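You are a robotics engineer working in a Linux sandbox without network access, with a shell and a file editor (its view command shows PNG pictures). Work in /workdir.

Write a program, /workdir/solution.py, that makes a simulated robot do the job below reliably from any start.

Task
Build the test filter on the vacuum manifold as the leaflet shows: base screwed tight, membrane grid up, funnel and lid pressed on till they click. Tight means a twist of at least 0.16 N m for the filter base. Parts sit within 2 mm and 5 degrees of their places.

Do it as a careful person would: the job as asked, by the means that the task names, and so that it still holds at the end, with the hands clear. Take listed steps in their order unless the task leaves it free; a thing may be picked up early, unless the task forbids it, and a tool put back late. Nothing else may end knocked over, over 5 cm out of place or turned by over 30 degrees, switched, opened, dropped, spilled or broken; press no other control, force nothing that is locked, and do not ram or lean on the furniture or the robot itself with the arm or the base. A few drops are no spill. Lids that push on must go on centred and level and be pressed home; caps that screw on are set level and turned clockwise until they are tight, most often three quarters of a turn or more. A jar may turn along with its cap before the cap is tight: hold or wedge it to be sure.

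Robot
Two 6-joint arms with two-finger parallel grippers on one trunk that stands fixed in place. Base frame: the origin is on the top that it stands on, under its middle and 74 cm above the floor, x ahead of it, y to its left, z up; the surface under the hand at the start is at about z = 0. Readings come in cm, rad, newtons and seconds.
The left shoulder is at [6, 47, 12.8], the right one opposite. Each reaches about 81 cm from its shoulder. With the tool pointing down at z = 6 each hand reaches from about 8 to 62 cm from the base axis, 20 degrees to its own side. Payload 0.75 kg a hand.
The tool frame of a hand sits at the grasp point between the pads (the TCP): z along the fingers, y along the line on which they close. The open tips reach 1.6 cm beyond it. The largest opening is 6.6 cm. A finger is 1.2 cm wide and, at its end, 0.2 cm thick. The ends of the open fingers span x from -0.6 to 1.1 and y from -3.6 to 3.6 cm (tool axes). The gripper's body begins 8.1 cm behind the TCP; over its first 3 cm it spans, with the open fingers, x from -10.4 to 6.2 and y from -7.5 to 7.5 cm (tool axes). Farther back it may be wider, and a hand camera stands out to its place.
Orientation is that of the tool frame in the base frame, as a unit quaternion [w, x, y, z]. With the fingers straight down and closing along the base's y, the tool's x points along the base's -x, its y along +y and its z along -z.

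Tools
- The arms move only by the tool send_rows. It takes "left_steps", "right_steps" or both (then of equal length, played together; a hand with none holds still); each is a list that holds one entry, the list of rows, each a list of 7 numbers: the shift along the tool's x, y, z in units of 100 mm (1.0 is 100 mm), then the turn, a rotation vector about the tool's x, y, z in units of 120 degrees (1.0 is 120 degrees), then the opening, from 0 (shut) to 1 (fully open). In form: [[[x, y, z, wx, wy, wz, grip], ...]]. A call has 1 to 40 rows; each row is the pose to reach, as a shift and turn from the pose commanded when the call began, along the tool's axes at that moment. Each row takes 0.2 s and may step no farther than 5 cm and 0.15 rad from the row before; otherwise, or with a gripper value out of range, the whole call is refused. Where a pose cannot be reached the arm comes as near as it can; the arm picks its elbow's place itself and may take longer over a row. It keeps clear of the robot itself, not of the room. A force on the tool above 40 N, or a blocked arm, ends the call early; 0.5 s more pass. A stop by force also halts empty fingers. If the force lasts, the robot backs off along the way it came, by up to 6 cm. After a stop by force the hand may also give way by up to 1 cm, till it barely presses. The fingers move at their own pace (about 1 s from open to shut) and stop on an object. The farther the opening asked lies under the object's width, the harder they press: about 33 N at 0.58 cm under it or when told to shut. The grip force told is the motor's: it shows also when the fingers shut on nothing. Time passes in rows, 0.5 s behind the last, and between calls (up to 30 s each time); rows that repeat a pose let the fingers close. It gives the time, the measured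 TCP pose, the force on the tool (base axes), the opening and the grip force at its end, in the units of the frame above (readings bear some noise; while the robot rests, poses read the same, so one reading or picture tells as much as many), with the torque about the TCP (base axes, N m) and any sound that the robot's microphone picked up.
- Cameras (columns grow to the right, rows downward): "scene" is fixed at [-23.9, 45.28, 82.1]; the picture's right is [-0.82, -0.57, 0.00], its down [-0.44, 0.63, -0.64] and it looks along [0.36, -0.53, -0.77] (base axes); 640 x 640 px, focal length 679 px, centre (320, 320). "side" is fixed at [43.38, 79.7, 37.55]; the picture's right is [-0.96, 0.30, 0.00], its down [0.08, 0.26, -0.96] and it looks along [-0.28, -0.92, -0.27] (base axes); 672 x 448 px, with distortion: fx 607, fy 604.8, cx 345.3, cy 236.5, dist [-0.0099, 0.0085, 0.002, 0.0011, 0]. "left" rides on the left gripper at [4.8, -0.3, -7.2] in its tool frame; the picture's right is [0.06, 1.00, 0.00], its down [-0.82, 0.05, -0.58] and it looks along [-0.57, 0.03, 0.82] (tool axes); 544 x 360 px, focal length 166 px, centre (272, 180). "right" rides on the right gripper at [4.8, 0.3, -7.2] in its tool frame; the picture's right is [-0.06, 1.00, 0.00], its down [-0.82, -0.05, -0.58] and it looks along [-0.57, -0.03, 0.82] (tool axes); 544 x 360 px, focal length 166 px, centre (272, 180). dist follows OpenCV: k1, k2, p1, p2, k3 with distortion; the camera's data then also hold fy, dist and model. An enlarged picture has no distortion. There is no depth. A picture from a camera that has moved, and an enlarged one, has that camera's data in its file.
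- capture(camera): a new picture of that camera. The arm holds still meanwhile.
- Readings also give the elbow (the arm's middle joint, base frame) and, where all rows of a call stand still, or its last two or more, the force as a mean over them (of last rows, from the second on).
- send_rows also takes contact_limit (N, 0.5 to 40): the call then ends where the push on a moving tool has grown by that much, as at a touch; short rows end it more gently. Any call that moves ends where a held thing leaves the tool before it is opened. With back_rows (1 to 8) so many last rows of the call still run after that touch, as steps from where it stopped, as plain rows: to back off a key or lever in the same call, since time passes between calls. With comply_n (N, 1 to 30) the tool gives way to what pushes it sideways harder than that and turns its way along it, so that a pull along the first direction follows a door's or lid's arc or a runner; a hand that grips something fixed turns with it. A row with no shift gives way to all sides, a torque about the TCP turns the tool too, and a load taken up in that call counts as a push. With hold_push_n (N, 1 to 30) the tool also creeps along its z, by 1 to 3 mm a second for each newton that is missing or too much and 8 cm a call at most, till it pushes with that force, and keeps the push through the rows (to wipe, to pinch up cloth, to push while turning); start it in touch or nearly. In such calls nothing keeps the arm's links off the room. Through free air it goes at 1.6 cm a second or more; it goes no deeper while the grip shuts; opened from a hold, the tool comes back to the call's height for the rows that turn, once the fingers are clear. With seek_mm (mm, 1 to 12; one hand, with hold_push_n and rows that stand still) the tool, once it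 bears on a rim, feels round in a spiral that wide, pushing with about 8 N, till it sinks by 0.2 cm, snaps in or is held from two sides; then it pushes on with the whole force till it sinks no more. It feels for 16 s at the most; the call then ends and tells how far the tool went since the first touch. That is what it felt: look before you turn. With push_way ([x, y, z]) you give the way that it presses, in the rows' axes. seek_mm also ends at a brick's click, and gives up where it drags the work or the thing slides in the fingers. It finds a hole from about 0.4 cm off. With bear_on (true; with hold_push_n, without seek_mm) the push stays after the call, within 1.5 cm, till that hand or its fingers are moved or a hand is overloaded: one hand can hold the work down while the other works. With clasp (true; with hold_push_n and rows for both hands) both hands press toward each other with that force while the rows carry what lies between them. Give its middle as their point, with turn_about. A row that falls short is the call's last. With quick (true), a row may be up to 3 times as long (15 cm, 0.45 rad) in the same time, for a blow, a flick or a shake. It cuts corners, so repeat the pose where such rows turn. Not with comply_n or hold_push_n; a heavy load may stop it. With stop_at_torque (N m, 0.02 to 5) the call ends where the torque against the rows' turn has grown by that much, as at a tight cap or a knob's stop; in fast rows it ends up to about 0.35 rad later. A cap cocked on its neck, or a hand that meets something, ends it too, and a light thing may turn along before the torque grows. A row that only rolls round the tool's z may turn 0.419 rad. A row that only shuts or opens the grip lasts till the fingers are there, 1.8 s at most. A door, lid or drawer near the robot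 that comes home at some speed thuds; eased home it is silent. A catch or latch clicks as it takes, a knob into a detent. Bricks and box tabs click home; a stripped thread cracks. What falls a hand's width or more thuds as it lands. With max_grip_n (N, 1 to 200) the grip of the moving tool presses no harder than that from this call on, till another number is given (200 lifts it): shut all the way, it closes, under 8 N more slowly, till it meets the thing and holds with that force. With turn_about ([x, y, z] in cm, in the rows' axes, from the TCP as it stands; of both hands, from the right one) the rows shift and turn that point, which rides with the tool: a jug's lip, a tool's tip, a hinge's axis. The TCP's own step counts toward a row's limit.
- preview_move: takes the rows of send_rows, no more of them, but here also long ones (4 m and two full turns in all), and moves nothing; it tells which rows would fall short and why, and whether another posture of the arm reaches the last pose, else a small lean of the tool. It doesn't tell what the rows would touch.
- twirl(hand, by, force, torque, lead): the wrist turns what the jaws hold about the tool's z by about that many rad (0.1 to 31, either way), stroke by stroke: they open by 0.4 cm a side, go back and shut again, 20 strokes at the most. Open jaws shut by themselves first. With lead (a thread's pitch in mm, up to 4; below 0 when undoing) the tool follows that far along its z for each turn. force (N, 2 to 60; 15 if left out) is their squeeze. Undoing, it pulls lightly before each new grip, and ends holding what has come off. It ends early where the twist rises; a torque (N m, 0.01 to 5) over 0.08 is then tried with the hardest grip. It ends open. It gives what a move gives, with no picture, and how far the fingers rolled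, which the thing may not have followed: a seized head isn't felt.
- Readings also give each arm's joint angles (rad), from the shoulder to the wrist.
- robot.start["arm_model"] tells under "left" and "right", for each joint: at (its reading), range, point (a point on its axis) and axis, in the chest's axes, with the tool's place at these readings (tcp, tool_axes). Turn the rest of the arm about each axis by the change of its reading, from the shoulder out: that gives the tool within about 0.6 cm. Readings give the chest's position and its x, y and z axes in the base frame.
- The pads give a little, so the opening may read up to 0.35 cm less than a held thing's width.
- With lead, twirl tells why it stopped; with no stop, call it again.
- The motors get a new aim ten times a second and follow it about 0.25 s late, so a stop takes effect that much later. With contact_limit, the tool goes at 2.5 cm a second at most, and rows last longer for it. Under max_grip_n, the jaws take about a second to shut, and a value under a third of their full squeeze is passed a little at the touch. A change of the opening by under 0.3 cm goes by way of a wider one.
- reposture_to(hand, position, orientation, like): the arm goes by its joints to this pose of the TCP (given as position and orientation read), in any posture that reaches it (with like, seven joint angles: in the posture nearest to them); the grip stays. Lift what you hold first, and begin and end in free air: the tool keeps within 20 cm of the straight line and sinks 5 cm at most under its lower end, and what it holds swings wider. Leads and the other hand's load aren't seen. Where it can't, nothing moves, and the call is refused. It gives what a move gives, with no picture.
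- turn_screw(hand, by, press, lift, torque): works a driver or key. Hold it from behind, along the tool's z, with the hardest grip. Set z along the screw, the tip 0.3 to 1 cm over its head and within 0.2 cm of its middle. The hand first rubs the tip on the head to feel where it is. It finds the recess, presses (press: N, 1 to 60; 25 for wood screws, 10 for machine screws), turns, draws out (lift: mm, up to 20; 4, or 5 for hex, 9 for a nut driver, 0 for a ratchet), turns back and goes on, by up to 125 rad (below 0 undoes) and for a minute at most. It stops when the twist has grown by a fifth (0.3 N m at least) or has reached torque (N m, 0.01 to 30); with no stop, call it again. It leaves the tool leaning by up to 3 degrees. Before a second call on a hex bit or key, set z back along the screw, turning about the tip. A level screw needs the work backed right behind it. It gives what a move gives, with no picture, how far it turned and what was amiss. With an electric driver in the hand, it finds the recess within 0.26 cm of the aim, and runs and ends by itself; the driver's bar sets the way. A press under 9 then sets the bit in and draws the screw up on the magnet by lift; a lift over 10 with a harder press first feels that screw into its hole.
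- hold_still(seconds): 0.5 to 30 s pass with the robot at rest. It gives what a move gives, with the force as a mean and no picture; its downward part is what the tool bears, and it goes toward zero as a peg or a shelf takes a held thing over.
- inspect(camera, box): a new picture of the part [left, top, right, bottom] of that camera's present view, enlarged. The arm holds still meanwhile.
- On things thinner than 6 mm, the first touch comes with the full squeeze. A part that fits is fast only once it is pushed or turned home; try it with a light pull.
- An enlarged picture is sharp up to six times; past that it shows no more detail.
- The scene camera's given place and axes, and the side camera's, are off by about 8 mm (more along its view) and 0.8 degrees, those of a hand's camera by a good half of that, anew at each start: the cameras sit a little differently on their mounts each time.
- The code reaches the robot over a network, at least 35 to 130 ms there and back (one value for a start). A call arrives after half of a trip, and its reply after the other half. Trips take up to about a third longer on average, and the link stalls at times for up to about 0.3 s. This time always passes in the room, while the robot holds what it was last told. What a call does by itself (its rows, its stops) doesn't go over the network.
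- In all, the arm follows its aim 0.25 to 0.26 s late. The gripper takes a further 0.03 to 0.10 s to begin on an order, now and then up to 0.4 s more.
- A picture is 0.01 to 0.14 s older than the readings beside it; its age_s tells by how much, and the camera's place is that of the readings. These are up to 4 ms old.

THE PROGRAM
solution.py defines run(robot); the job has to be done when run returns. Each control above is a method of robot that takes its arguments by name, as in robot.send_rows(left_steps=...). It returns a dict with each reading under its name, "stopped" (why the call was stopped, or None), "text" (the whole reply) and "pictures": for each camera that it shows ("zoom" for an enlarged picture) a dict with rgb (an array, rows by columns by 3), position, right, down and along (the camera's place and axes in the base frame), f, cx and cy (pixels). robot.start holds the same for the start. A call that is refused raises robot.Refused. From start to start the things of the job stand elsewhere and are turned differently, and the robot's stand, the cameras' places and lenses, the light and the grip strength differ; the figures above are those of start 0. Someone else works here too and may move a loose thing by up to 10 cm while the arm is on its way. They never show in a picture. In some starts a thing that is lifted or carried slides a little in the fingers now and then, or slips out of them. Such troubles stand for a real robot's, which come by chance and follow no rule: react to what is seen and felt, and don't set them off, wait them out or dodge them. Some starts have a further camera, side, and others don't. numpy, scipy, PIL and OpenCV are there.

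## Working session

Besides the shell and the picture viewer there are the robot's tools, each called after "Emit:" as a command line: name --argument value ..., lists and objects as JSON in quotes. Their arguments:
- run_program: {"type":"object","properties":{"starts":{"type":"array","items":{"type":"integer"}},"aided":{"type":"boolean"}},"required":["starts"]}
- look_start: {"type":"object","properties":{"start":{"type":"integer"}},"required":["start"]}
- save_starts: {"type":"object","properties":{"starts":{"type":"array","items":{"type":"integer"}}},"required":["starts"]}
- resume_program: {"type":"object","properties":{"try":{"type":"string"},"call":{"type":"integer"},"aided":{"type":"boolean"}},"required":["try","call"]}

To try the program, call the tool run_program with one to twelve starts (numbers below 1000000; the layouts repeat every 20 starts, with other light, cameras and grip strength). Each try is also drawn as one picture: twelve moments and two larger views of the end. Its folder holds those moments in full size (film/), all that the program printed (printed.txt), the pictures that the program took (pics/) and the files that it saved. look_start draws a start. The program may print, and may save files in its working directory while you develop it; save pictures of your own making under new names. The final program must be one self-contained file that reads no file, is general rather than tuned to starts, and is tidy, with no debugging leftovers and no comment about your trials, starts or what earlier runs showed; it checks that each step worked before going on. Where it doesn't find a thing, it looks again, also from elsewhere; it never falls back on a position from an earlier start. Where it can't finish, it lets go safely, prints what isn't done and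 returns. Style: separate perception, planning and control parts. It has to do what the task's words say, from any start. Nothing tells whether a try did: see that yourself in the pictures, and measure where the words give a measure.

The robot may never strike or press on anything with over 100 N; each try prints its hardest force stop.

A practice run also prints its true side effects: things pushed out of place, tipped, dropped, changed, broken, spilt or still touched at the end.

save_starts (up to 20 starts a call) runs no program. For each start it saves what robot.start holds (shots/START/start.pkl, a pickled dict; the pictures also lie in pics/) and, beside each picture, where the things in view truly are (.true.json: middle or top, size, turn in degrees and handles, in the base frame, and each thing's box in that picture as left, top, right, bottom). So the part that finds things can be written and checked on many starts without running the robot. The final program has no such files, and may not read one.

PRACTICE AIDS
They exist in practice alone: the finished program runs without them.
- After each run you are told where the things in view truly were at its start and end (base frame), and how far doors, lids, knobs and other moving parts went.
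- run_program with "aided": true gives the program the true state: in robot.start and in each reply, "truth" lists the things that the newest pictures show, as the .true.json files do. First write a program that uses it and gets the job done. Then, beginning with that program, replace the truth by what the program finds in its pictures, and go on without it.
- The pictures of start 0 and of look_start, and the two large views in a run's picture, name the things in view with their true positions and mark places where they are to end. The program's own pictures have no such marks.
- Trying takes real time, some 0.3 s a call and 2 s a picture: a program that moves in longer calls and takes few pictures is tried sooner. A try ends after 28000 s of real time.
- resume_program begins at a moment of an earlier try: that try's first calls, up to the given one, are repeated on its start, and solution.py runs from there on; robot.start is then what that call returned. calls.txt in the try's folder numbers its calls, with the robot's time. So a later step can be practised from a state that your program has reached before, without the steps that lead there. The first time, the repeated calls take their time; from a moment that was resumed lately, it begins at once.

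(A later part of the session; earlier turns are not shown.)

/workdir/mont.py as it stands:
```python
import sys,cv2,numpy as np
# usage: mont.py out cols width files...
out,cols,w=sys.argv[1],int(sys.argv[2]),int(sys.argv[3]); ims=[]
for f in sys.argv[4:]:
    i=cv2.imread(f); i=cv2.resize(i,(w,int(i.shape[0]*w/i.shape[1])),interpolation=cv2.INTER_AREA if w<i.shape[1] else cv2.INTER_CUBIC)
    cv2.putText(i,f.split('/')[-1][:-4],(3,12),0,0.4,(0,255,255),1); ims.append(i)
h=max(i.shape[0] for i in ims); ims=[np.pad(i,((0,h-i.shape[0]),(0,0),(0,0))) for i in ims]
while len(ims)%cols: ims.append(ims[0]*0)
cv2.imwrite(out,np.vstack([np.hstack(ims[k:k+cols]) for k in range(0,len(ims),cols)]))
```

```bash
cd /workdir; sed -n '/===== support/,$p' runs/028_start96/log.txt | grep -av "      \. \|preview" | cut -c1-170 | head -75; grep -ac preview runs/028_start96/log.txt;  python3 mont.py tmp/m.png 3 500 runs/028_start100/f039*.jpg $(ls runs/028_start100/f0*funnel_identify*.jpg | head -2)
```

```text
[168] ===== support disc T[28.0, 10.9] z0.0 tilt0 yaw34.0
[170]    f046_disc_identify sup 0.15 n 11 pos [19.82  2.17 -0.02] d [-0.18  0.37 -0.02] tilt [-0.1 -0. ] T[28.0, 10.9] z0.0 tilt0 yaw34.0
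[171]    f047_disc_identify sup 0.18 n 13 pos [13.88  2.46  0.02] d [-0.52  0.66  0.02] tilt [0. 0.] T[28.0, 10.9] z0.0 tilt0 yaw34.0
[172]    f048_disc_identify sup 0.93 n 69 pos [27.21 11.67 -0.05] d [-0.14  0.07 -0.05] tilt [ 0.2 -1.2] T[28.0, 10.9] z0.0 tilt0 yaw34.0
[173]    f049_ring_identify sup 0.18 n 28 pos [27.15 11.71 -0.03] d [-0.2   0.11 -0.03] tilt [-0.2 -0.8] T[18.6, -24.2] z0.0 tilt0 yaw106.0
[174]    f050_ring_identify sup 0.76 n 120 pos [ 19.19 -24.81  -1.55] d [ 1.29 -1.76 -1.55] tilt [-0.4 -0.2] T[18.6, -24.2] z0.0 tilt0 yaw106.0
[175]    f051_lid_identify sup 0.87 n 120 pos [10.21 10.73  0.11] d [0.01 0.18 0.11] tilt [ 0.6 -0.4] T[11.2, 9.9] z0.0 tilt0 yaw48.0
[175] seen scene True 7 {'ring': [19.2, -24.8], 'lid': [10.2, 10.7], 'disc': [27.2, 11.7]}
[180] over left [27.21 11.67 -0.05] yaw -59 lean 0 4 calls
[182]    f052_disc_identify sup 0.97 n 72 pos [27.8   9.5   0.15] d [-0.25  0.    0.15] tilt [-1.5 -0.8] T[28.0, 10.9] z0.0 tilt0 yaw34.0
[183]    f053_ring_identify sup 0.09 n 14 pos [27.95  9.49  0.  ] d [-0.1  -0.01  0.  ] tilt [-0.2  0.2] T[18.6, -24.2] z0.0 tilt0 yaw106.0
[183] seen left True 3 {'ring': [19.2, -24.8], 'lid': [10.2, 10.7], 'disc': [27.8, 9.5]}
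[184] grasp
[186]    f054_disc_aim sup 0.95 n 70 pos [27.65  9.64  0.03] d [-0.14  0.14 -0.11] tilt [-1.5 -1.2] T[28.0, 10.9] z0.0 tilt0 yaw34.0
[191]    settle 5 err mm [ 0.1 -0.4  1.7] deg 0.3
[192]    f055_disc_aim sup 0.95 n 70 pos [27.63  9.69  0.06] d [-0.02  0.05  0.03] tilt [-1.5 -1.3] T[28.0, 10.9] z0.0 tilt0 yaw34.0
[199]    settle 7 err mm [ 0.6 -0.  -0.9] deg 0.3
[200]    f056_disc_aim sup 0.89 n 66 pos [27.58  9.73  0.07] d [-0.05  0.04  0.01] tilt [-1.8 -1.6] T[28.0, 10.9] z0.0 tilt0 yaw34.0
[205]    settle 4 err mm [-0.5  0.5 -1.7] deg 0.7
[206]    f057_disc_measure_hold sup 0.96 n 53 pos [27.55  9.77  1.9 ] d [ 0.03 -0.03 -0.  ] tilt [-1.7 -1.4] T[28.0, 11.0] z1.8 tilt1 yaw34.0
[206]    hold [-0.04  0.01  2.02] [1.1 0.3] 4.05
[206] put_down
[208] over left [ 8. -8.  0.] yaw -13 lean 1 2 calls
[209] CALL   STOP stopped in row 1 (left hand): the held thing left the tool; the commanded pose is now the measured one  [8.09, -8.11, 6.91] [-0.2, 2.6, -0.6] [0.02, 0.0
[209] !!! settle stopped in row 1 (left hand): the held thing left the tool; the commanded pose is now the measured one
[209] recover
[219]    settle 8 err mm [ 0.7 -0.4 -1. ] deg 0.4
[222]    f058_funnel_identify sup 0.86 n 209 pos [  7.52 -11.25   0.47] d [ 0.47 -0.1   0.47] tilt [-2.9 -0.5] T[8.2, -9.6] z0.0 tilt0 yaw-75.0
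[223]    f059_lid_identify sup 0.90 n 124 pos [10.46  8.18 -0.5 ] d [ 0.26  0.43 -0.5 ] tilt [-2.6 -0.6] T[11.2, 9.9] z0.0 tilt0 yaw48.0
[224]    f060_disc_identify sup 0.97 n 72 pos [ 9.88 -4.58  0.03] d [ 0.03 -0.08  0.03] tilt [-2.  -1.1] T[10.6, -2.9] z0.0 tilt180 yaw105.0
[225]    f061_ring_identify sup 0.36 n 56 pos [ 9.88 -4.5  -0.09] d [ 0.03 -0.   -0.09] tilt [-1.1  0.1] T[18.6, -24.2] z0.0 tilt0 yaw106.0
[225] seen left True 5 {'ring': [19.2, -24.8], 'lid': [10.5, 8.2], 'funnel': [7.5, -11.3], 'disc': [9.9, -4.6]}
[225] ===== support disc T[10.6, -2.9] z0.0 tilt180 yaw105.0
[227]    f062_ring_identify sup 0.64 n 100 pos [ 18.63 -24.13  -1.02] d [ 1.08 -1.08 -1.02] tilt [-0.2 -0.2] T[18.6, -24.2] z0.0 tilt0 yaw106.0
[228]    f063_lid_identify sup 0.88 n 121 pos [10.21 10.73  0.11] d [0.01 0.18 0.11] tilt [ 0.6 -0.3] T[11.2, 9.9] z0.0 tilt0 yaw48.0
[229]    f064_disc_identify sup 0.14 n 10 pos [19.82  2.16 -0.02] d [-0.18  0.36 -0.02] tilt [-0. -0.] T[10.6, -2.9] z0.0 tilt180 yaw105.0
[230]    f065_disc_identify sup 0.22 n 16 pos [13.35  2.84  0.53] d [-1.05  1.04  0.53] tilt [-1.4  0.6] T[10.6, -2.9] z0.0 tilt180 yaw105.0
[231]    f066_disc_identify sup 0.99 n 73 pos [ 9.63 -2.03 -0.04] d [-0.92  0.72 -0.04] tilt [ 0.3 -1. ] T[10.6, -2.9] z0.0 tilt180 yaw105.0
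[232]    f067_ring_identify sup 0.14 n 22 pos [10.6  -2.99 -1.01] d [ 0.05 -0.24 -1.01] tilt [ 0.4 -0.1] T[18.6, -24.2] z0.0 tilt0 yaw106.0
[232] seen scene True 7 {'ring': [18.6, -24.1], 'lid': [10.2, 10.7], 'funnel': [7.5, -11.3], 'disc': [9.6, -2.0]}
[235] over right [ 9.63 -2.03 -0.04] None 2 calls
[236] over left [ 9.63 -2.03 -0.04] None 0 calls
[236] !!! install neither arm gets at it
[236] recover
[236] ===== support disc T[10.6, -2.9] z0.0 tilt180 yaw105.0
[238]    f068_ring_identify sup 0.75 n 118 pos [ 18.61 -24.1   -0.99] d [ 1.06 -1.05 -0.99] tilt [-0.1 -0.1] T[18.6, -24.2] z0.0 tilt0 yaw106.0
[239]    f069_lid_identify sup 0.88 n 121 pos [10.21 10.73  0.11] d [0.01 0.18 0.11] tilt [ 0.6 -0.4] T[11.2, 9.9] z0.0 tilt0 yaw48.0
[240]    f070_disc_identify sup 0.15 n 11 pos [19.82  2.16 -0.02] d [-0.18  0.36 -0.02] tilt [-0.1  0. ] T[10.6, -2.9] z0.0 tilt180 yaw105.0
[241]    f071_disc_identify sup 0.16 n 12 pos [13.88  2.49  0.02] d [-0.52  0.69  0.02] tilt [0.2 0. ] T[10.6, -2.9] z0.0 tilt180 yaw105.0
[242]    f072_disc_identify sup 0.19 n 14 pos [ 35.8  -33.13  -0.01] d [-1.    0.77 -0.01] tilt [-0.2 -0.3] T[10.6, -2.9] z0.0 tilt180 yaw105.0
[243]    f073_disc_identify sup 0.14 n 10 pos [20.74 -5.61 -0.01] d [ 0.04  0.29 -0.01] tilt [-0.  0.] T[10.6, -2.9] z0.0 tilt180 yaw105.0
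[244]    f074_disc_identify sup 0.12 n 9 pos [15.86 -6.42 -0.01] d [ 1.46 -0.17 -0.01] tilt [-0.  0.] T[10.6, -2.9] z0.0 tilt180 yaw105.0
[245]    f075_disc_identify sup 0.24 n 18 pos [33.82  0.66  0.01] d [-0.88 -0.44  0.01] tilt [0.4 0.2] T[10.6, -2.9] z0.0 tilt180 yaw105.0
[245] seen scene False 9 {'ring': [18.6, -24.1], 'lid': [10.2, 10.7], 'funnel': [7.5, -11.3]}
[247]    f076_ring_identify sup 0.75 n 118 pos [ 18.62 -24.11  -1.01] d [ 1.07 -1.06 -1.01] tilt [-0.1 -0.1] T[18.6, -24.2] z0.0 tilt0 yaw106.0
[248]    f077_lid_identify sup 0.87 n 120 pos [10.21 10.73  0.11] d [0.01 0.18 0.11] tilt [ 0.6 -0.4] T[11.2, 9.9] z0.0 tilt0 yaw48.0
[249]    f078_disc_identify sup 0.15 n 11 pos [19.82  2.17 -0.02] d [-0.18  0.37 -0.02] tilt [-0.1  0. ] T[10.6, -2.9] z0.0 tilt180 yaw105.0
[250]    f079_disc_identify sup 0.22 n 16 pos [13.37  2.83  0.52] d [-1.03  1.03  0.52] tilt [-0.9  0.5] T[10.6, -2.9] z0.0 tilt180 yaw105.0
[251]    f080_disc_identify sup 0.22 n 16 pos [ 35.81 -33.13  -0.01] d [-0.99  0.77 -0.01] tilt [-0.3 -0.3] T[10.6, -2.9] z0.0 tilt180 yaw105.0
[252]    f081_disc_identify sup 0.18 n 13 pos [20.72 -5.54  0.  ] d [0.02 0.01 0.  ] tilt [ 0.2 -0. ] T[10.6, -2.9] z0.0 tilt180 yaw105.0
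[253]    f082_disc_identify sup 0.09 n 7 pos [15.86 -6.59 -0.01] d [ 1.46 -0.34 -0.01] tilt [-0.   0.1] T[10.6, -2.9] z0.0 tilt180 yaw105.0
[254]    f083_disc_identify sup 0.16 n 12 pos [36.28 -9.67 -1.59] d [ 0.88  0.08 -1.59] tilt [-0.3  0.1] T[10.6, -2.9] z0.0 tilt180 yaw105.0
[254] seen scene False 9 {'ring': [18.6, -24.1], 'lid': [10.2, 10.7], 'funnel': [7.5, -11.3]}
[258]    f084_lid_identify sup 0.93 n 129 pos [12.03  8.68  0.53] d [0.08 0.58 0.53] tilt [-1.1 -2.5] T[11.2, 9.9] z0.0 tilt0 yaw48.0
[259]    f085_disc_identify sup 0.09 n 7 pos [-6.22 34.86 -0.01] d [ 0.73  0.51 -0.01] tilt [ 0.1 -0.5] T[10.6, -2.9] z0.0 tilt180 yaw105.0
[260]    f086_disc_identify sup 0.13 n 7 pos [-6.16 38.19  0.  ] d [0.79 0.69 0.  ] tilt [ 0.1 -0.1] T[10.6, -2.9] z0.0 tilt180 yaw105.0
[261]    f087_disc_identify sup 0.11 n 8 pos [-6.35 31.11 -0.01] d [ 0.6   0.26 -0.01] tilt [-0.1 -0.4] T[10.6, -2.9] z0.0 tilt180 yaw105.0
[262]    f088_disc_identify sup 0.14 n 8 pos [-6.6  20.99 -0.01] d [ 0.7   0.64 -0.01] tilt [ 0.  -0.3] T[10.6, -2.9] z0.0 tilt180 yaw105.0
[263]    f089_disc_identify sup 0.15 n 11 pos [-6.05 24.8   0.5 ] d [1.25 0.95 0.5 ] tilt [-0.  -0.2] T[10.6, -2.9] z0.0 tilt180 yaw105.0
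[264]    f090_disc_identify sup 0.31 n 23 pos [19.58  3.29 -0.02] d [ 0.63  1.84 -0.02] tilt [0.1 0.1] T[10.6, -2.9] z0.0 tilt180 yaw105.0
[264] seen left False 8 {'ring': [18.6, -24.1], 'lid': [12.0, 8.7], 'funnel': [7.5, -11.3]}
[270]    f091_funnel_identify sup 0.38 n 83 pos [ 8.83 -4.7   0.06] d [ 0.03 -0.2   0.06] tilt [-0.4  0.1] T[8.2, -9.6] z0.0 tilt0 yaw-75.0
[271]    f092_disc_identify sup 0.22 n 16 pos [  1.23 -35.37  -0.53] d [-0.57 -0.07 -0.53] tilt [-0.1 -0. ] T[10.6, -2.9] z0.0 tilt180 yaw105.0
[272]    f093_disc_identify sup 0.19 n 14 pos [22.42 -8.92  0.01] d [-0.03 -0.57  0.01] tilt [ 0. -0.] T[10.6, -2.9] z0.0 tilt180 yaw105.0
[273]    f094_disc_identify sup 0.15 n 11 pos [ 36.61 -33.72  -0.  ] d [-0.19  0.18 -0.  ] tilt [ 0. -0.] T[10.6, -2.9] z0.0 tilt180 yaw105.0
0
```

```bash
cd /workdir; grep -a -B22 -A12 "STOP.*force" runs/028_start97/log.txt | cut -c1-170; echo; grep -a -B16 -A6 "STOP.*force" runs/028_start101/log.txt | cut -c1-170
```

```text
[138]       . l 3 [10.8, 4.95, 10.38] [2.4, -0.1, -4.9] [-0.18, -0.03, 0.01] 6.6
[139]       . l 9 [10.73, 4.82, 10.4] [2.3, -2.0, -5.1] [-0.13, 0.09, -0.04] 6.6
[140]       . l 3 [11.35, 4.94, 10.39] [7.7, -6.1, -0.6] [0.31, 0.25, -0.07] 5.4
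[141] CALL  {'stop_at_torque': 0.22}   [11.36, 5.03, 10.32] [4.9, -2.9, 0.1] [0.32, -1.28, 0.06] 5.4
[141] stroke
[142]       . l 3 [10.81, 4.94, 10.34] [2.4, -4.5, -2.2] [0.1, 0.01, -0.02] 6.61
[143]       . l 9 [10.72, 4.88, 10.36] [3.1, 0.4, -5.5] [-0.19, 0.04, -0.06] 6.61
[144]       . l 3 [11.34, 4.96, 10.37] [7.5, -5.5, 0.2] [0.26, 0.15, -0.02] 5.37
[145] CALL  {'stop_at_torque': 0.22}   [11.36, 5.0, 10.3] [3.3, 4.5, -6.3] [-0.12, -1.35, 0.11] 5.41
[145] stroke
[146]       . l 3 [10.79, 4.94, 10.33] [2.8, -1.9, -2.1] [0.0, -0.01, 0.0] 6.59
[147]       . l 10 [10.73, 4.88, 10.37] [4.5, -7.7, -2.5] [0.11, 0.23, -0.04] 6.59
[148]       . l 3 [11.35, 4.92, 10.37] [7.8, -8.3, -0.5] [0.39, 0.28, -0.06] 5.37
[149] CALL  {'stop_at_torque': 0.22}   [11.36, 5.0, 10.28] [4.9, 0.2, -4.3] [-0.09, -1.12, 0.13] 5.37
[149] stroke
[150]       . l 3 [10.79, 4.94, 10.3] [3.4, -6.0, -2.8] [0.01, 0.0, -0.02] 6.57
[151]       . l 9 [10.77, 4.88, 10.35] [2.9, -6.8, -2.6] [0.21, 0.02, -0.12] 6.57
[152]       . l 3 [11.36, 4.96, 10.35] [7.9, -5.4, -0.6] [0.32, 0.32, -0.05] 5.45
[153] CALL  {'stop_at_torque': 0.22} STOP stopped in row 33 (left hand): the torque grew by the amount asked; the commanded pose is now the measured one  [11.37, 4.98, 10
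[154]       . l 1 [11.37, 4.98, 10.25] [-1.0, 3.5, -12.8] [-0.53, 0.06, -0.17] 5.43
[155]       . l 1 [11.36, 4.98, 10.27] [-0.1, 2.9, -22.4] [-0.86, 0.47, -0.12] 5.43
[156]       . l 1 [11.36, 4.99, 10.29] [-0.3, -0.3, -32.2] [-0.73, 0.44, -0.03] 5.43
[157] CALL   STOP stopped in row 1 (left hand): the force on the tool passed its limit at 51 N (the readings are from after the stop); the commanded pose is now the measu
[157] !!! settle stopped in row 1 (left hand): the force on the tool passed its limit at 51 N (the readings are from after the stop); the commanded pose is now the measur
[157] recover
[158]       . l 3 [11.34, 4.99, 10.29] [-0.6, 0.8, 0.4] [-0.09, -0.12, 0.0] 5.47
[158] ===== filter base T[12.0, 5.0] z7.5 tilt0 yaw147.0
[158] set_on
[159]    f031_base_measure_hold sup 0.69 n 88 pos [11.31  4.9   7.91] d [ 0.02 -0.1   0.24] tilt [0.8 3.7] T[12.0, 5.0] z7.5 tilt0 yaw147.0
[159]    hold [-0.3  -0.06  2.33] [2.2 0.8] 5.47
[160]    f032_manifold_measure_seat sup 1.00 n 77 pos [10.8   4.56  0.38] d [0.05 0.02 0.03] tilt [-1.9  3.9] 
[160] misfit [ 0.1  -0.01  0.06] [-2.7  0.4] T[12.0, 5.0] z7.5 tilt0 yaw147.0
[161] CALL  {'stop_at_torque': 0.22} STOP stopped in row 3 (left hand): the torque grew by the amount asked; the commanded pose is now the measured one  [11.34, 5.0, 10.2
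[161] stroke
[162]       . l 3 [11.32, 4.98, 10.29] [0.2, 0.3, -0.1] [0.03, -0.04, -0.03] 6.58

[429]       . r 1 [8.04, -19.19, 3.07] [1.5, 1.4, 4.6] [-0.25, 0.03, -0.02] 4.78
[430]       . r 1 [7.96, -19.19, 2.83] [1.2, -0.5, 4.7] [-0.26, 0.03, -0.02] 4.78
[431]       . r 1 [7.95, -19.16, 2.52] [0.6, 1.2, 5.1] [-0.23, 0.03, -0.06] 4.78
[432]       . r 1 [7.97, -19.1, 2.1] [0.5, 0.5, 3.8] [-0.2, 0.02, 0.02] 4.78
[433]       . r 1 [7.97, -18.96, 2.03] [-0.7, -1.3, 11.8] [-0.32, -0.15, -0.05] 4.78
[434]       . r 1 [7.96, -18.94, 1.98] [-1.5, -0.3, 20.2] [-0.33, 0.01, 0.05] 4.78
[435]       . r 1 [7.96, -18.89, 1.88] [-2.4, -0.9, 24.6] [-0.38, 0.0, 0.07] 4.76
[436]       . r 1 [7.96, -18.88, 1.85] [-2.5, -1.3, 28.1] [-0.31, 0.14, 0.07] 4.75
[436]    settle 8 err mm [-0.3  2.6 13.5] deg 1.3
[436] release
[437]       . r 3 [7.99, -18.88, 1.85] [0.4, -0.2, -1.4] [0.22, 0.03, -0.04] 6.58
[438]       . r 1 [7.99, -19.07, 1.8] [-1.3, 4.2, 7.6] [0.25, -0.17, 0.12] 6.49
[439]       . r 1 [8.01, -19.4, 1.78] [-1.2, 2.2, 1.8] [0.21, -0.09, 0.07] 6.56
[440]       . r 1 [8.01, -19.43, 1.79] [0.0, -7.0, 1.2] [0.16, -0.17, 0.06] 6.59
[441]       . r 1 [8.01, -19.32, 1.82] [-1.7, -15.7, 12.0] [-0.22, -0.47, -0.23] 6.58
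[442]       . r 1 [8.05, -19.21, 1.81] [-2.7, -21.1, 23.2] [-0.84, -0.79, -0.6] 6.58
[443] CALL   STOP stopped in row 1 (right hand): the force on the tool passed its limit at 40 N (the readings are from after the stop); the commanded pose is now the meas
[443] !!! settle stopped in row 1 (right hand): the force on the tool passed its limit at 40 N (the readings are from after the stop); the commanded pose is now the measu
[443] recover
[444]       . r 3 [8.09, -18.98, 1.82] [0.0, 0.0, -1.2] [0.18, 0.03, 0.02] 6.58
[445]       . r 1 [8.08, -19.26, 1.81] [0.2, 0.2, -5.6] [0.24, 0.01, -0.03] 6.58
[446]       . r 1 [8.08, -19.14, 2.19] [0.4, 0.7, -6.0] [0.22, -0.04, 0.0] 6.58
[447]       . r 1 [8.08, -19.04, 2.69] [-0.7, 1.5, -5.9] [0.21, -0.02, 0.02] 6.58
```

```bash
cd /workdir; sed -n '/===== membrane/,$p' runs/028_start101/log.txt | grep -a "over\|put_down\|seen\|=====\|release\|preview\|PLACED" | cut -c1-150 | head -20; sed -n '/===== filter base/,/===== support/p' runs/028_start97/log.txt | awk -F'[][]' '$2>=100 && $2<=137' | cut -c1-170;  awk -F'[][]' '$2>=161 && $2<=185' runs/028_start97/log.txt | cut -c1-170; ls runs/028_start96/f0[0-6]*funnel*.jpg; grep -a "funnel_identify" runs/028_start96/log.txt | head -4 | cut -c1-150
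```

```text
[335] ===== membrane ring T[6.0, -33.7] z0.0 tilt0 yaw-25.0
[339] seen scene True 4 {'ring': [6.2, -32.7], 'funnel': [19.6, 16.4], 'lid': [0.1, 23.6]}
[341] preview short: row 9 (row 9: the arm would meet the robot's body; short by 1.3 cm and 
[342] preview short: row 8, 9 (row 8: the arm would meet the robot's body; short by 2.0 cm a
[343] preview short: row 9 (row 9: the arm would meet the robot's body; short by 1.2 cm and 
[344] preview short: row 9, 10 (row 9: the arm would meet the robot's body; short by 5.2 cm 
[345] preview short: row 8, 9 (row 8: the arm would meet the robot's body; short by 1.8 cm a
[346] preview short: row 9, 10, 11 (row 9: the arm would meet the robot's body; short by 0.6
[347] preview short: row 8, 9 (row 8: the arm would meet the robot's body; short by 3.0 cm a
[348] preview short: row 8, 9 (row 8: the arm would meet the robot's body; short by 0.7 cm a
[349] preview short: row 14, 15 (row 14: the arm would meet the robot's body; short by 1.1 c
[350] preview short: row 8, 9 (row 8: the arm would meet the robot's body; short by 4.8 cm a
[351] preview short: row 12, 13 (row 12: the arm would meet the robot's body; short by 2.4 c
[352] preview short: row 8, 9 (row 8: the arm would meet the robot's body; short by 6.5 cm a
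[353] preview short: row 12, 13 (row 12: the arm would meet the robot's body; short by 3.9 c
[354] preview short: row 8, 9 (row 8: the arm would meet the robot's body; short by 0.9 cm a
[356] over right [  6.17 -32.74  -0.05] yaw 89 lean 10 16 calls
[358] seen right True 2 {'ring': [6.4, -33.1], 'funnel': [19.6, 16.4], 'lid': [0.1, 23.6]}
[359] preview short: row 2 (row 2: the arm would meet the robot's body; short by 0.6 cm and 
[361] preview short: row 6 (row 6: the arm would meet the robot's body; short by 1.5 cm and 
[100]       . l 3 [11.13, 4.07, 11.13] [2.9, 2.7, -0.3] [-0.23, 0.07, -0.1] 5.42
[101] CALL  {'stop_at_torque': 0.22} STOP stopped in row 19 (left hand): the torque grew by the amount asked; the commanded pose is now the measured one  [10.4, 4.86, 11.
[101] stroke
[102]       . l 3 [10.4, 4.85, 11.04] [-0.3, 1.7, -0.5] [-0.03, -0.07, -0.05] 6.61
[103]       . l 4 [10.76, 4.82, 11.0] [2.1, 0.7, -2.8] [-0.12, 0.14, -0.03] 6.61
[104]       . l 3 [11.34, 4.86, 11.0] [4.6, 5.4, -0.9] [-0.28, 0.03, 0.04] 5.44
[105] CALL  {'stop_at_torque': 0.22}   [11.35, 5.06, 10.81] [4.7, -1.8, 0.0] [0.43, -1.16, 0.12] 5.47
[105] stroke
[106]       . l 3 [10.79, 4.98, 10.84] [2.4, -1.3, -0.2] [0.18, -0.05, 0.03] 6.59
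[107]       . l 9 [10.75, 4.86, 10.87] [2.8, 0.2, -3.8] [0.1, 0.18, -0.02] 6.59
[108]       . l 3 [11.33, 4.91, 10.87] [6.1, -2.2, 0.8] [0.11, 0.4, -0.02] 5.44
[109] CALL  {'stop_at_torque': 0.22}   [11.36, 5.01, 10.67] [2.9, 3.8, -1.3] [-0.03, -1.07, 0.05] 5.41
[109] stroke
[110]       . l 3 [10.81, 4.92, 10.72] [1.8, 1.6, -2.9] [-0.12, 0.02, 0.01] 6.59
[111]       . l 9 [10.72, 4.87, 10.75] [1.8, 2.7, -5.2] [-0.22, 0.07, -0.02] 6.59
[112]       . l 3 [11.34, 4.95, 10.73] [7.2, 0.0, -0.6] [0.01, 0.4, 0.0] 5.41
[113] CALL  {'stop_at_torque': 0.22}   [11.36, 5.01, 10.57] [4.5, 0.5, -1.1] [-0.12, -1.05, 0.09] 5.38
[113] stroke
[114]       . l 3 [10.78, 4.93, 10.59] [2.3, -2.4, -1.3] [-0.01, 0.0, 0.01] 6.61
[115]       . l 10 [10.73, 4.9, 10.62] [1.0, 2.4, -4.6] [-0.18, 0.12, -0.02] 6.61
[116]       . l 3 [11.34, 4.87, 10.58] [6.8, -4.1, -0.9] [0.05, 0.23, -0.05] 5.35
[117] CALL  {'stop_at_torque': 0.22}   [11.35, 5.04, 10.5] [3.4, -0.8, -0.7] [0.15, -1.22, 0.14] 5.35
[117] stroke
[118]       . l 3 [10.76, 5.04, 10.57] [1.3, 6.6, -4.5] [-0.2, -0.07, -0.01] 6.62
[119]       . l 9 [10.76, 4.88, 10.63] [3.5, -5.0, -2.6] [0.2, 0.15, -0.07] 6.62
[120]       . l 3 [11.34, 4.87, 10.6] [7.4, -1.9, -0.9] [-0.05, 0.34, -0.02] 5.4
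[121] CALL  {'stop_at_torque': 0.22}   [11.35, 5.08, 10.47] [4.0, -1.5, 0.3] [0.28, -1.09, 0.15] 5.37
[121] stroke
[122]       . l 3 [10.79, 4.99, 10.5] [2.9, -2.5, -1.0] [0.11, 0.0, -0.07] 6.58
[123]       . l 10 [10.75, 4.88, 10.53] [1.9, -1.9, -4.3] [-0.08, 0.08, -0.06] 6.58
[124]       . l 3 [11.34, 4.94, 10.53] [5.5, -1.1, 0.1] [-0.05, -0.05, -0.02] 5.38
[125] CALL  {'stop_at_torque': 0.22}   [11.36, 5.05, 10.43] [4.2, 0.8, -1.2] [0.23, -1.11, 0.14] 5.38
[125] stroke
[126]       . l 3 [10.77, 4.99, 10.49] [1.7, 0.2, -3.5] [0.05, 0.07, -0.02] 6.58
[127]       . l 9 [10.75, 4.88, 10.59] [1.8, 1.1, -4.9] [-0.22, 0.09, 0.0] 6.58
[128]       . l 3 [11.35, 4.93, 10.57] [5.1, -2.1, 0.2] [-0.08, -0.13, -0.06] 5.41
[129] CALL  {'stop_at_torque': 0.22}   [11.36, 5.0, 10.43] [4.7, -3.7, -0.1] [0.22, -1.2, 0.11] 5.35
[129] stroke
[130]       . l 3 [10.78, 4.99, 10.46] [1.9, -0.6, -4.6] [-0.19, -0.02, 0.04] 6.59
[131]       . l 10 [10.76, 4.87, 10.51] [3.2, -6.2, -1.6] [0.22, 0.04, -0.12] 6.59
[132]       . l 3 [11.36, 4.93, 10.5] [4.6, 0.3, -2.1] [-0.21, -0.03, 0.0] 5.43
[133] CALL  {'stop_at_torque': 0.22}   [11.37, 5.04, 10.38] [3.0, 1.7, -2.9] [0.1, -1.13, 0.13] 5.42
[133] stroke
[134]       . l 3 [10.81, 4.93, 10.43] [3.4, -1.2, -3.8] [-0.14, 0.01, 0.01] 6.59
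[135]       . l 9 [10.73, 4.87, 10.48] [3.0, -6.0, -2.1] [0.2, 0.21, -0.03] 6.59
[136]       . l 3 [11.34, 4.9, 10.46] [5.7, 0.0, -3.1] [-0.18, -0.06, -0.04] 5.4
[137] CALL  {'stop_at_torque': 0.22}   [11.36, 5.06, 10.3] [3.7, -1.7, -2.3] [0.07, -1.21, 0.06] 5.38
[137] stroke
[161] CALL  {'stop_at_torque': 0.22} STOP stopped in row 3 (left hand): the torque grew by the amount asked; the commanded pose is now the measured one  [11.34, 5.0, 10.2
[161] stroke
[162]       . l 3 [11.32, 4.98, 10.29] [0.2, 0.3, -0.1] [0.03, -0.04, -0.03] 6.58
[163]       . l 8 [11.35, 4.98, 10.29] [-0.1, 2.5, -0.2] [0.04, 0.08, -0.01] 6.58
[164]       . l 3 [11.35, 4.97, 10.3] [-0.8, 7.1, 0.0] [-0.2, -0.09, 0.02] 5.47
[165] CALL  {'stop_at_torque': 0.22} STOP stopped in row 3 (left hand): the torque grew by the amount asked; the commanded pose is now the measured one  [11.34, 4.98, 10.
[166]       . l 3 [11.31, 4.97, 10.29] [-0.3, 0.1, 0.4] [0.07, -0.03, -0.04] 6.58
[167]       . l 5 [11.36, 4.99, 10.3] [-0.6, 2.0, -1.4] [-0.23, 0.02, 0.04] 6.58
[168]       . l 3 [11.36, 4.99, 10.3] [-0.6, 0.2, -0.3] [0.0, -0.08, -0.03] 5.45
[169]    f033_base_measure_hold sup 0.71 n 91 pos [11.45  4.95  7.81] d [-0.03 -0.11 -0.14] tilt [1.  2.5] T[12.0, 5.0] z7.5 tilt0 yaw139.0
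[169]    hold [-0.31 -0.13  2.43] [1.9 2.1] 5.45
[170]    f034_manifold_measure_seat sup 1.00 n 78 pos [10.83  4.66  0.33] d [ 0.04  0.1  -0.05] tilt [-1.9  3.7] 
[170] misfit [ 0.03 -0.14  0.01] [-2.8  1.4] T[12.0, 5.0] z7.5 tilt0 yaw139.0
[170] release
[171]       . l 3 [11.37, 4.99, 10.3] [-0.5, 0.6, -0.2] [-0.09, -0.09, 0.01] 6.62
[172]       . l 1 [11.35, 5.15, 10.44] [-2.1, 6.0, -4.0] [-0.19, -0.09, 0.01] 6.62
[173]       . l 1 [11.42, 5.03, 10.77] [-1.0, 4.9, -4.1] [-0.24, 0.0, 0.04] 6.62
[174]       . l 1 [11.38, 5.06, 11.06] [-1.3, 3.5, -5.3] [-0.24, 0.06, 0.02] 6.62
[175]       . l 1 [11.37, 5.0, 11.24] [0.2, 0.7, -5.1] [-0.2, -0.05, 0.01] 6.62
[176]       . l 1 [11.34, 4.97, 11.55] [0.8, -0.2, -3.9] [-0.1, 0.03, 0.01] 6.62
[177]       . l 1 [11.31, 5.0, 12.01] [0.4, 0.5, -6.1] [-0.21, -0.05, 0.03] 6.62
[178]       . l 1 [11.35, 4.99, 12.55] [0.8, -3.1, -3.6] [0.09, 0.09, -0.02] 6.62
[179]       . l 1 [11.36, 4.93, 13.02] [0.2, -0.8, -6.1] [-0.2, 0.04, 0.02] 6.62
[180]       . l 1 [11.36, 5.04, 13.5] [-0.4, 0.2, -6.1] [-0.2, -0.1, -0.03] 6.62
[181]       . l 1 [11.35, 5.0, 14.06] [0.3, -1.2, -5.6] [-0.24, 0.01, 0.0] 6.62
[181]    settle 10 err mm [-0.2  0.1 -5.9] deg 0.3
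[182]    f035_manifold_measure_seat sup 0.79 n 93 pos [10.54  4.55  0.4 ] d [-0.29 -0.11  0.07] tilt [-1.6  3.7] 
[183]    f036_base_find_on_stack sup 0.90 n 152 pos [11.08  4.79  7.92] d [0.05 0.03 0.04] tilt [-1.6  3.9] T[12.0, 5.0] z7.5 tilt0 yaw139.0
[183] PLACED [ 0.02 -0.05  0.04] [ 0.  -0.2] snaps 0 T[12.0, 5.0] z7.5 tilt0 yaw139.0
[183] ===== support disc T[26.0, 5.1] z0.0 tilt0 yaw-139.0
[185]    f037_disc_identify sup 0.16 n 12 pos [ 8.79 -1.28  0.  ] d [-0.01  0.07  0.  ] tilt [ 0.1 -0.1] T[26.0, 5.1] z0.0 tilt0 yaw-139.0
runs/028_start96/f058_funnel_identify.jpg
[222]    f058_funnel_identify sup 0.86 n 209 pos [  7.52 -11.25   0.47] d [ 0.47 -0.1   0.47] tilt [-2.9 -0.5] T[8.2, -9.6] z0.0 tilt0 yaw-75.0
[270]    f091_funnel_identify sup 0.38 n 83 pos [ 8.83 -4.7   0.06] d [ 0.03 -0.2   0.06] tilt [-0.4  0.1] T[8.2, -9.6] z0.0 tilt0 yaw-75.0
[316]    f117_funnel_identify sup 0.78 n 172 pos [ 7.56 -7.16  0.56] d [ 0.51 -0.21  0.56] tilt [2.1 0.3] T[8.2, -9.6] z0.0 tilt0 yaw-75.0
```

View /workdir/tmp/m.png

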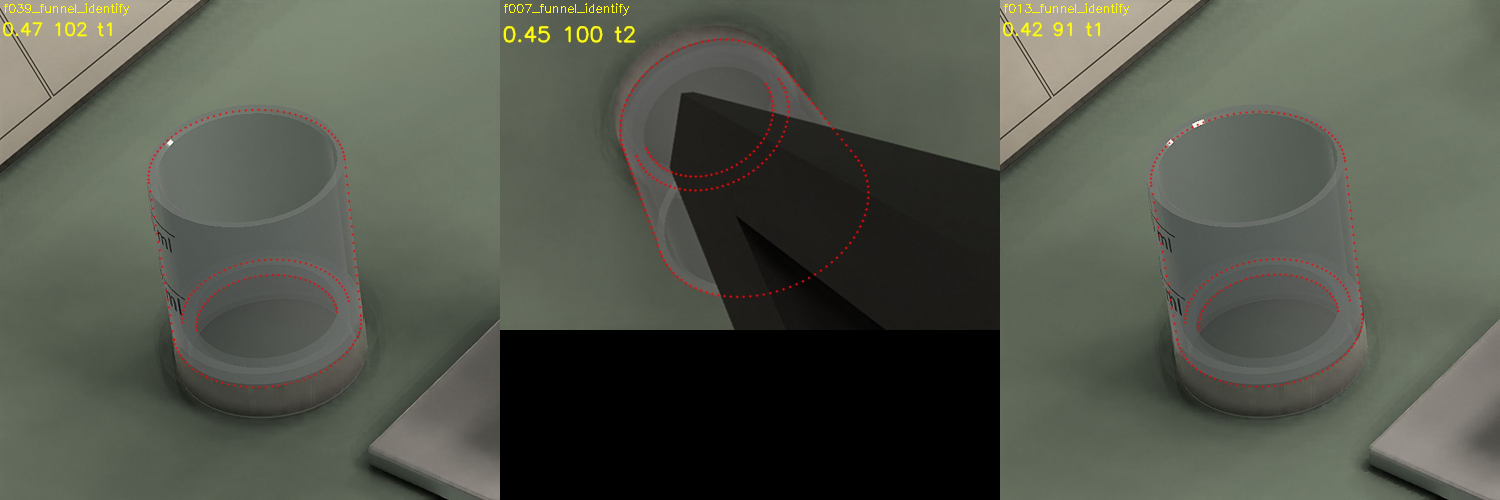

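```bash
cd /workdir; for d in runs/027_start8[26] runs/028_start*; do n=$(grep -ac "\] stroke" $d/log.txt); echo -n "$d strokes $n maxT "; grep -a "stop_at_torque" $d/log.txt | python3 -c "
import sys,re,numpy as np
T=[eval(re.findall(r'\[[-0-9., ]+\]',l)[-1]) for l in sys.stdin]; print(np.round([np.hypot(t[0],t[1]) for t in T],1))"; done; awk -F'[][]' '$2>=84 && $2<=100' runs/028_start97/log.txt | cut -c1-190;  for d in runs/027_start8[26] runs/028_start*; do echo $d $(sed -n '/===== vented/,$p' $d/log.txt | grep -a -B6 "PLACED" | grep -a "PLACED" | head -1 | cut -c1-80) $(sed -n '/===== vented/,$p' $d/log.txt | grep -ao "heard: [a-z, ]*\|press_lid\|refasten_funnel" | tr '\n' ' '); done
```

```text
runs/027_start82 strokes 8 maxT [0.1 0.4 0.4 0.5 0.4 0.6 0.7 0.6 0.3]
runs/027_start86 strokes 8 maxT [0.5 0.9 1.  0.8 1.1 0.6 0.6 0.5 0.3]
runs/028_start100 strokes 8 maxT [0.3 0.2 0.3 0.1 0.5 0.3 0.6 0.1 0.1]
runs/028_start101 strokes 8 maxT [0.4 0.3 0.7 1.  0.9 0.8 0.8 0.1 0.1]
runs/028_start106 strokes 8 maxT [0.5 0.5 0.4 0.7 0.4 0.5 0.1 0.7 0.3]
runs/028_start83 strokes 8 maxT [0.7 0.8 0.3 0.4 0.3 0.2 0.1 0.8 0.4]
runs/028_start84 strokes 8 maxT [0.9 0.5 0.5 0.7 0.6 0.6 0.5 0.6 0.4]
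runs/028_start88 strokes 8 maxT [0.5 0.3 0.1 0.5 0.4 0.3 0.5 0.3 0.2]
runs/028_start90 strokes 8 maxT [0.2 0.2 0.2 0.1 0.6 0.5 0.3 0.5 0.3]
runs/028_start93 strokes 8 maxT [0.5 0.7 0.8 1.1 0.9 0.8 0.9 0.3 0.4]
runs/028_start96 strokes 8 maxT [0.9 0.6 0.3 0.3 0.2 0.5 0.3 0.  0.2]
runs/028_start97 strokes 15 maxT [0.2 0.1 1.2 1.1 1.1 1.2 1.1 1.1 1.2 1.1 1.2 1.3 1.4 1.1 0.4 0.2 0.2]
runs/028_start98 strokes 8 maxT [0.4 0.3 0.4 0.2 0.4 0.2 0.2 0.1 0.3]
runs/028_start99 strokes 8 maxT [0.5 0.9 0.8 1.  0.8 0.9 0.9 0.4 0.4]
[84]       . l 1 [11.44, 4.8, 11.51] [0.5, 7.9, 6.7] [0.25, 0.05, 0.01] 5.5
[85]       . l 1 [11.44, 4.8, 11.5] [0.2, 10.0, 5.8] [0.11, -0.09, 0.0] 5.5
[86]       . l 1 [11.44, 4.8, 11.5] [0.3, 11.6, 5.4] [0.03, -0.05, 0.02] 5.5
[87]       . l 1 [11.43, 4.8, 11.5] [0.8, 12.7, 5.6] [0.02, -0.04, 0.0] 5.5
[88]       . l 1 [11.43, 4.79, 11.5] [2.6, 4.7, 14.8] [0.7, -0.06, -0.1] 5.5
[89]       . l 1 [11.42, 4.79, 11.49] [4.0, 5.7, 13.1] [0.72, -0.02, -0.04] 5.5
[90]       . l 1 [11.42, 4.79, 11.49] [2.8, 12.9, 10.0] [0.53, -0.06, -0.06] 5.5
[91]       . l 1 [11.41, 4.79, 11.49] [2.0, 15.4, 8.0] [0.29, -0.09, -0.01] 5.5
[92]       . l 1 [11.4, 4.78, 11.49] [2.2, 17.0, 7.9] [0.2, -0.04, -0.02] 5.5
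[93]       . l 1 [11.39, 4.78, 11.5] [0.6, 21.1, 5.8] [0.13, -0.04, -0.01] 5.5
[93]    settle 15 err mm [ 0.5  0.6 -0.1] deg 0.3
[94] CALL  {'hold_push_n': 3}   [11.36, 4.78, 11.54] [1.3, 21.9, 5.6] [0.14, -0.07, -0.03] 5.5
[95]    f029_base_measure_hold sup 0.92 n 120 pos [11.35  4.7   8.88] d [ 0.01 -0.06 -0.01] tilt [-0.5  2.5] T[11.9, 4.8] z8.4 tilt2 yaw108.0
[95]    hold [-0.2   0.03  2.61] [ 1.5 -0.4] 5.5
[96]    f030_manifold_measure_seat sup 1.00 n 82 pos [10.75  4.54  0.35] d [ 0.05  0.01 -0.03] tilt [-1.   4.1] 
[96] misfit [0.01 0.01 1.05] [-0.4  1.6] T[11.9, 4.8] z8.4 tilt2 yaw108.0
[97] CALL  {'stop_at_torque': 0.22}   [11.22, 4.62, 11.54] [2.0, 19.1, 4.1] [0.08, -0.13, 0.02] 5.46
[97] stroke
[98]       . l 3 [10.81, 4.28, 11.43] [0.4, 3.1, 2.5] [0.21, 0.03, -0.01] 6.61
[99]       . l 10 [10.64, 4.21, 11.16] [0.6, 0.8, 2.0] [0.17, 0.12, 0.0] 6.61
[100]       . l 3 [11.13, 4.07, 11.13] [2.9, 2.7, -0.3] [-0.23, 0.07, -0.1] 5.42
runs/027_start82 [726] PLACED [0.01 0. 0.08] [0.1 0.8] snaps 1 T[12.0, 5.0] z17.7 tilt0 yaw97.0 press_lid heard: snap
runs/027_start86 [722] PLACED [0.04 0.05 0.15] [-0. 0.3] snaps 1 T[18.0, -5.0] z17.7 tilt0 yaw- press_lid heard: snap
runs/028_start100
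runs/028_start101 [811] PLACED [-0.03 0.04 0.11] [-0.2 -0.1] snaps 1 T[18.0, -5.0] z17.7 tilt0 y press_lid heard: snap
runs/028_start106 [636] PLACED [0.01 0.02 0.15] [-0.1 0.3] snaps 2 T[18.0, -5.0] z17.7 tilt0 yaw- heard: snap
runs/028_start83 [577] PLACED [0.09 0.04 0.14] [ 0. -0.1] snaps 1 T[18.0, 5.0] z17.7 tilt0 yaw79 press_lid heard: snap, pop refasten_funnel refasten_funnel heard: snap
runs/028_start84 [529] PLACED [0.05 0.01 0.15] [0.1 0. ] snaps 1 T[18.0, 5.0] z17.7 tilt0 yaw109. press_lid heard: snap
runs/028_start88 [605] PLACED [0.04 0.15 0.3 ] [-2.4 -4.8] snaps 1 T[18.0, -5.0] z17.6 tilt5 yaw- press_lid heard: snap
runs/028_start90 [726] PLACED [-0.03 0.03 0.15] [-0.2 0.3] snaps 1 T[18.0, -5.0] z17.7 tilt0 y press_lid heard: snap
runs/028_start93 [539] PLACED [0.03 0.04 0.1 ] [-0.1 -0.3] snaps 1 T[18.0, 5.0] z17.7 tilt0 yaw1. press_lid heard: snap, pop refasten_funnel refasten_funnel heard: snap
runs/028_start96
runs/028_start97 [670] PLACED [-0. 0.04 0.09] [-0. 0.7] snaps 1 T[12.0, 5.0] z17.7 tilt0 ya press_lid heard: snap
runs/028_start98 [716] PLACED [-0.01 0.02 0.15] [-0.1 0.3] snaps 1 T[18.0, -5.0] z17.7 tilt0 y press_lid heard: snap heard: pop refasten_funnel refasten_funnel heard: snap
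runs/028_start99 [581] PLACED [ 0. -0. 0.13] [0.2 0.8] snaps 1 T[12.0, -5.0] z17.7 tilt0 yaw press_lid heard: snap, pop refasten_funnel refasten_funnel heard: snap
```

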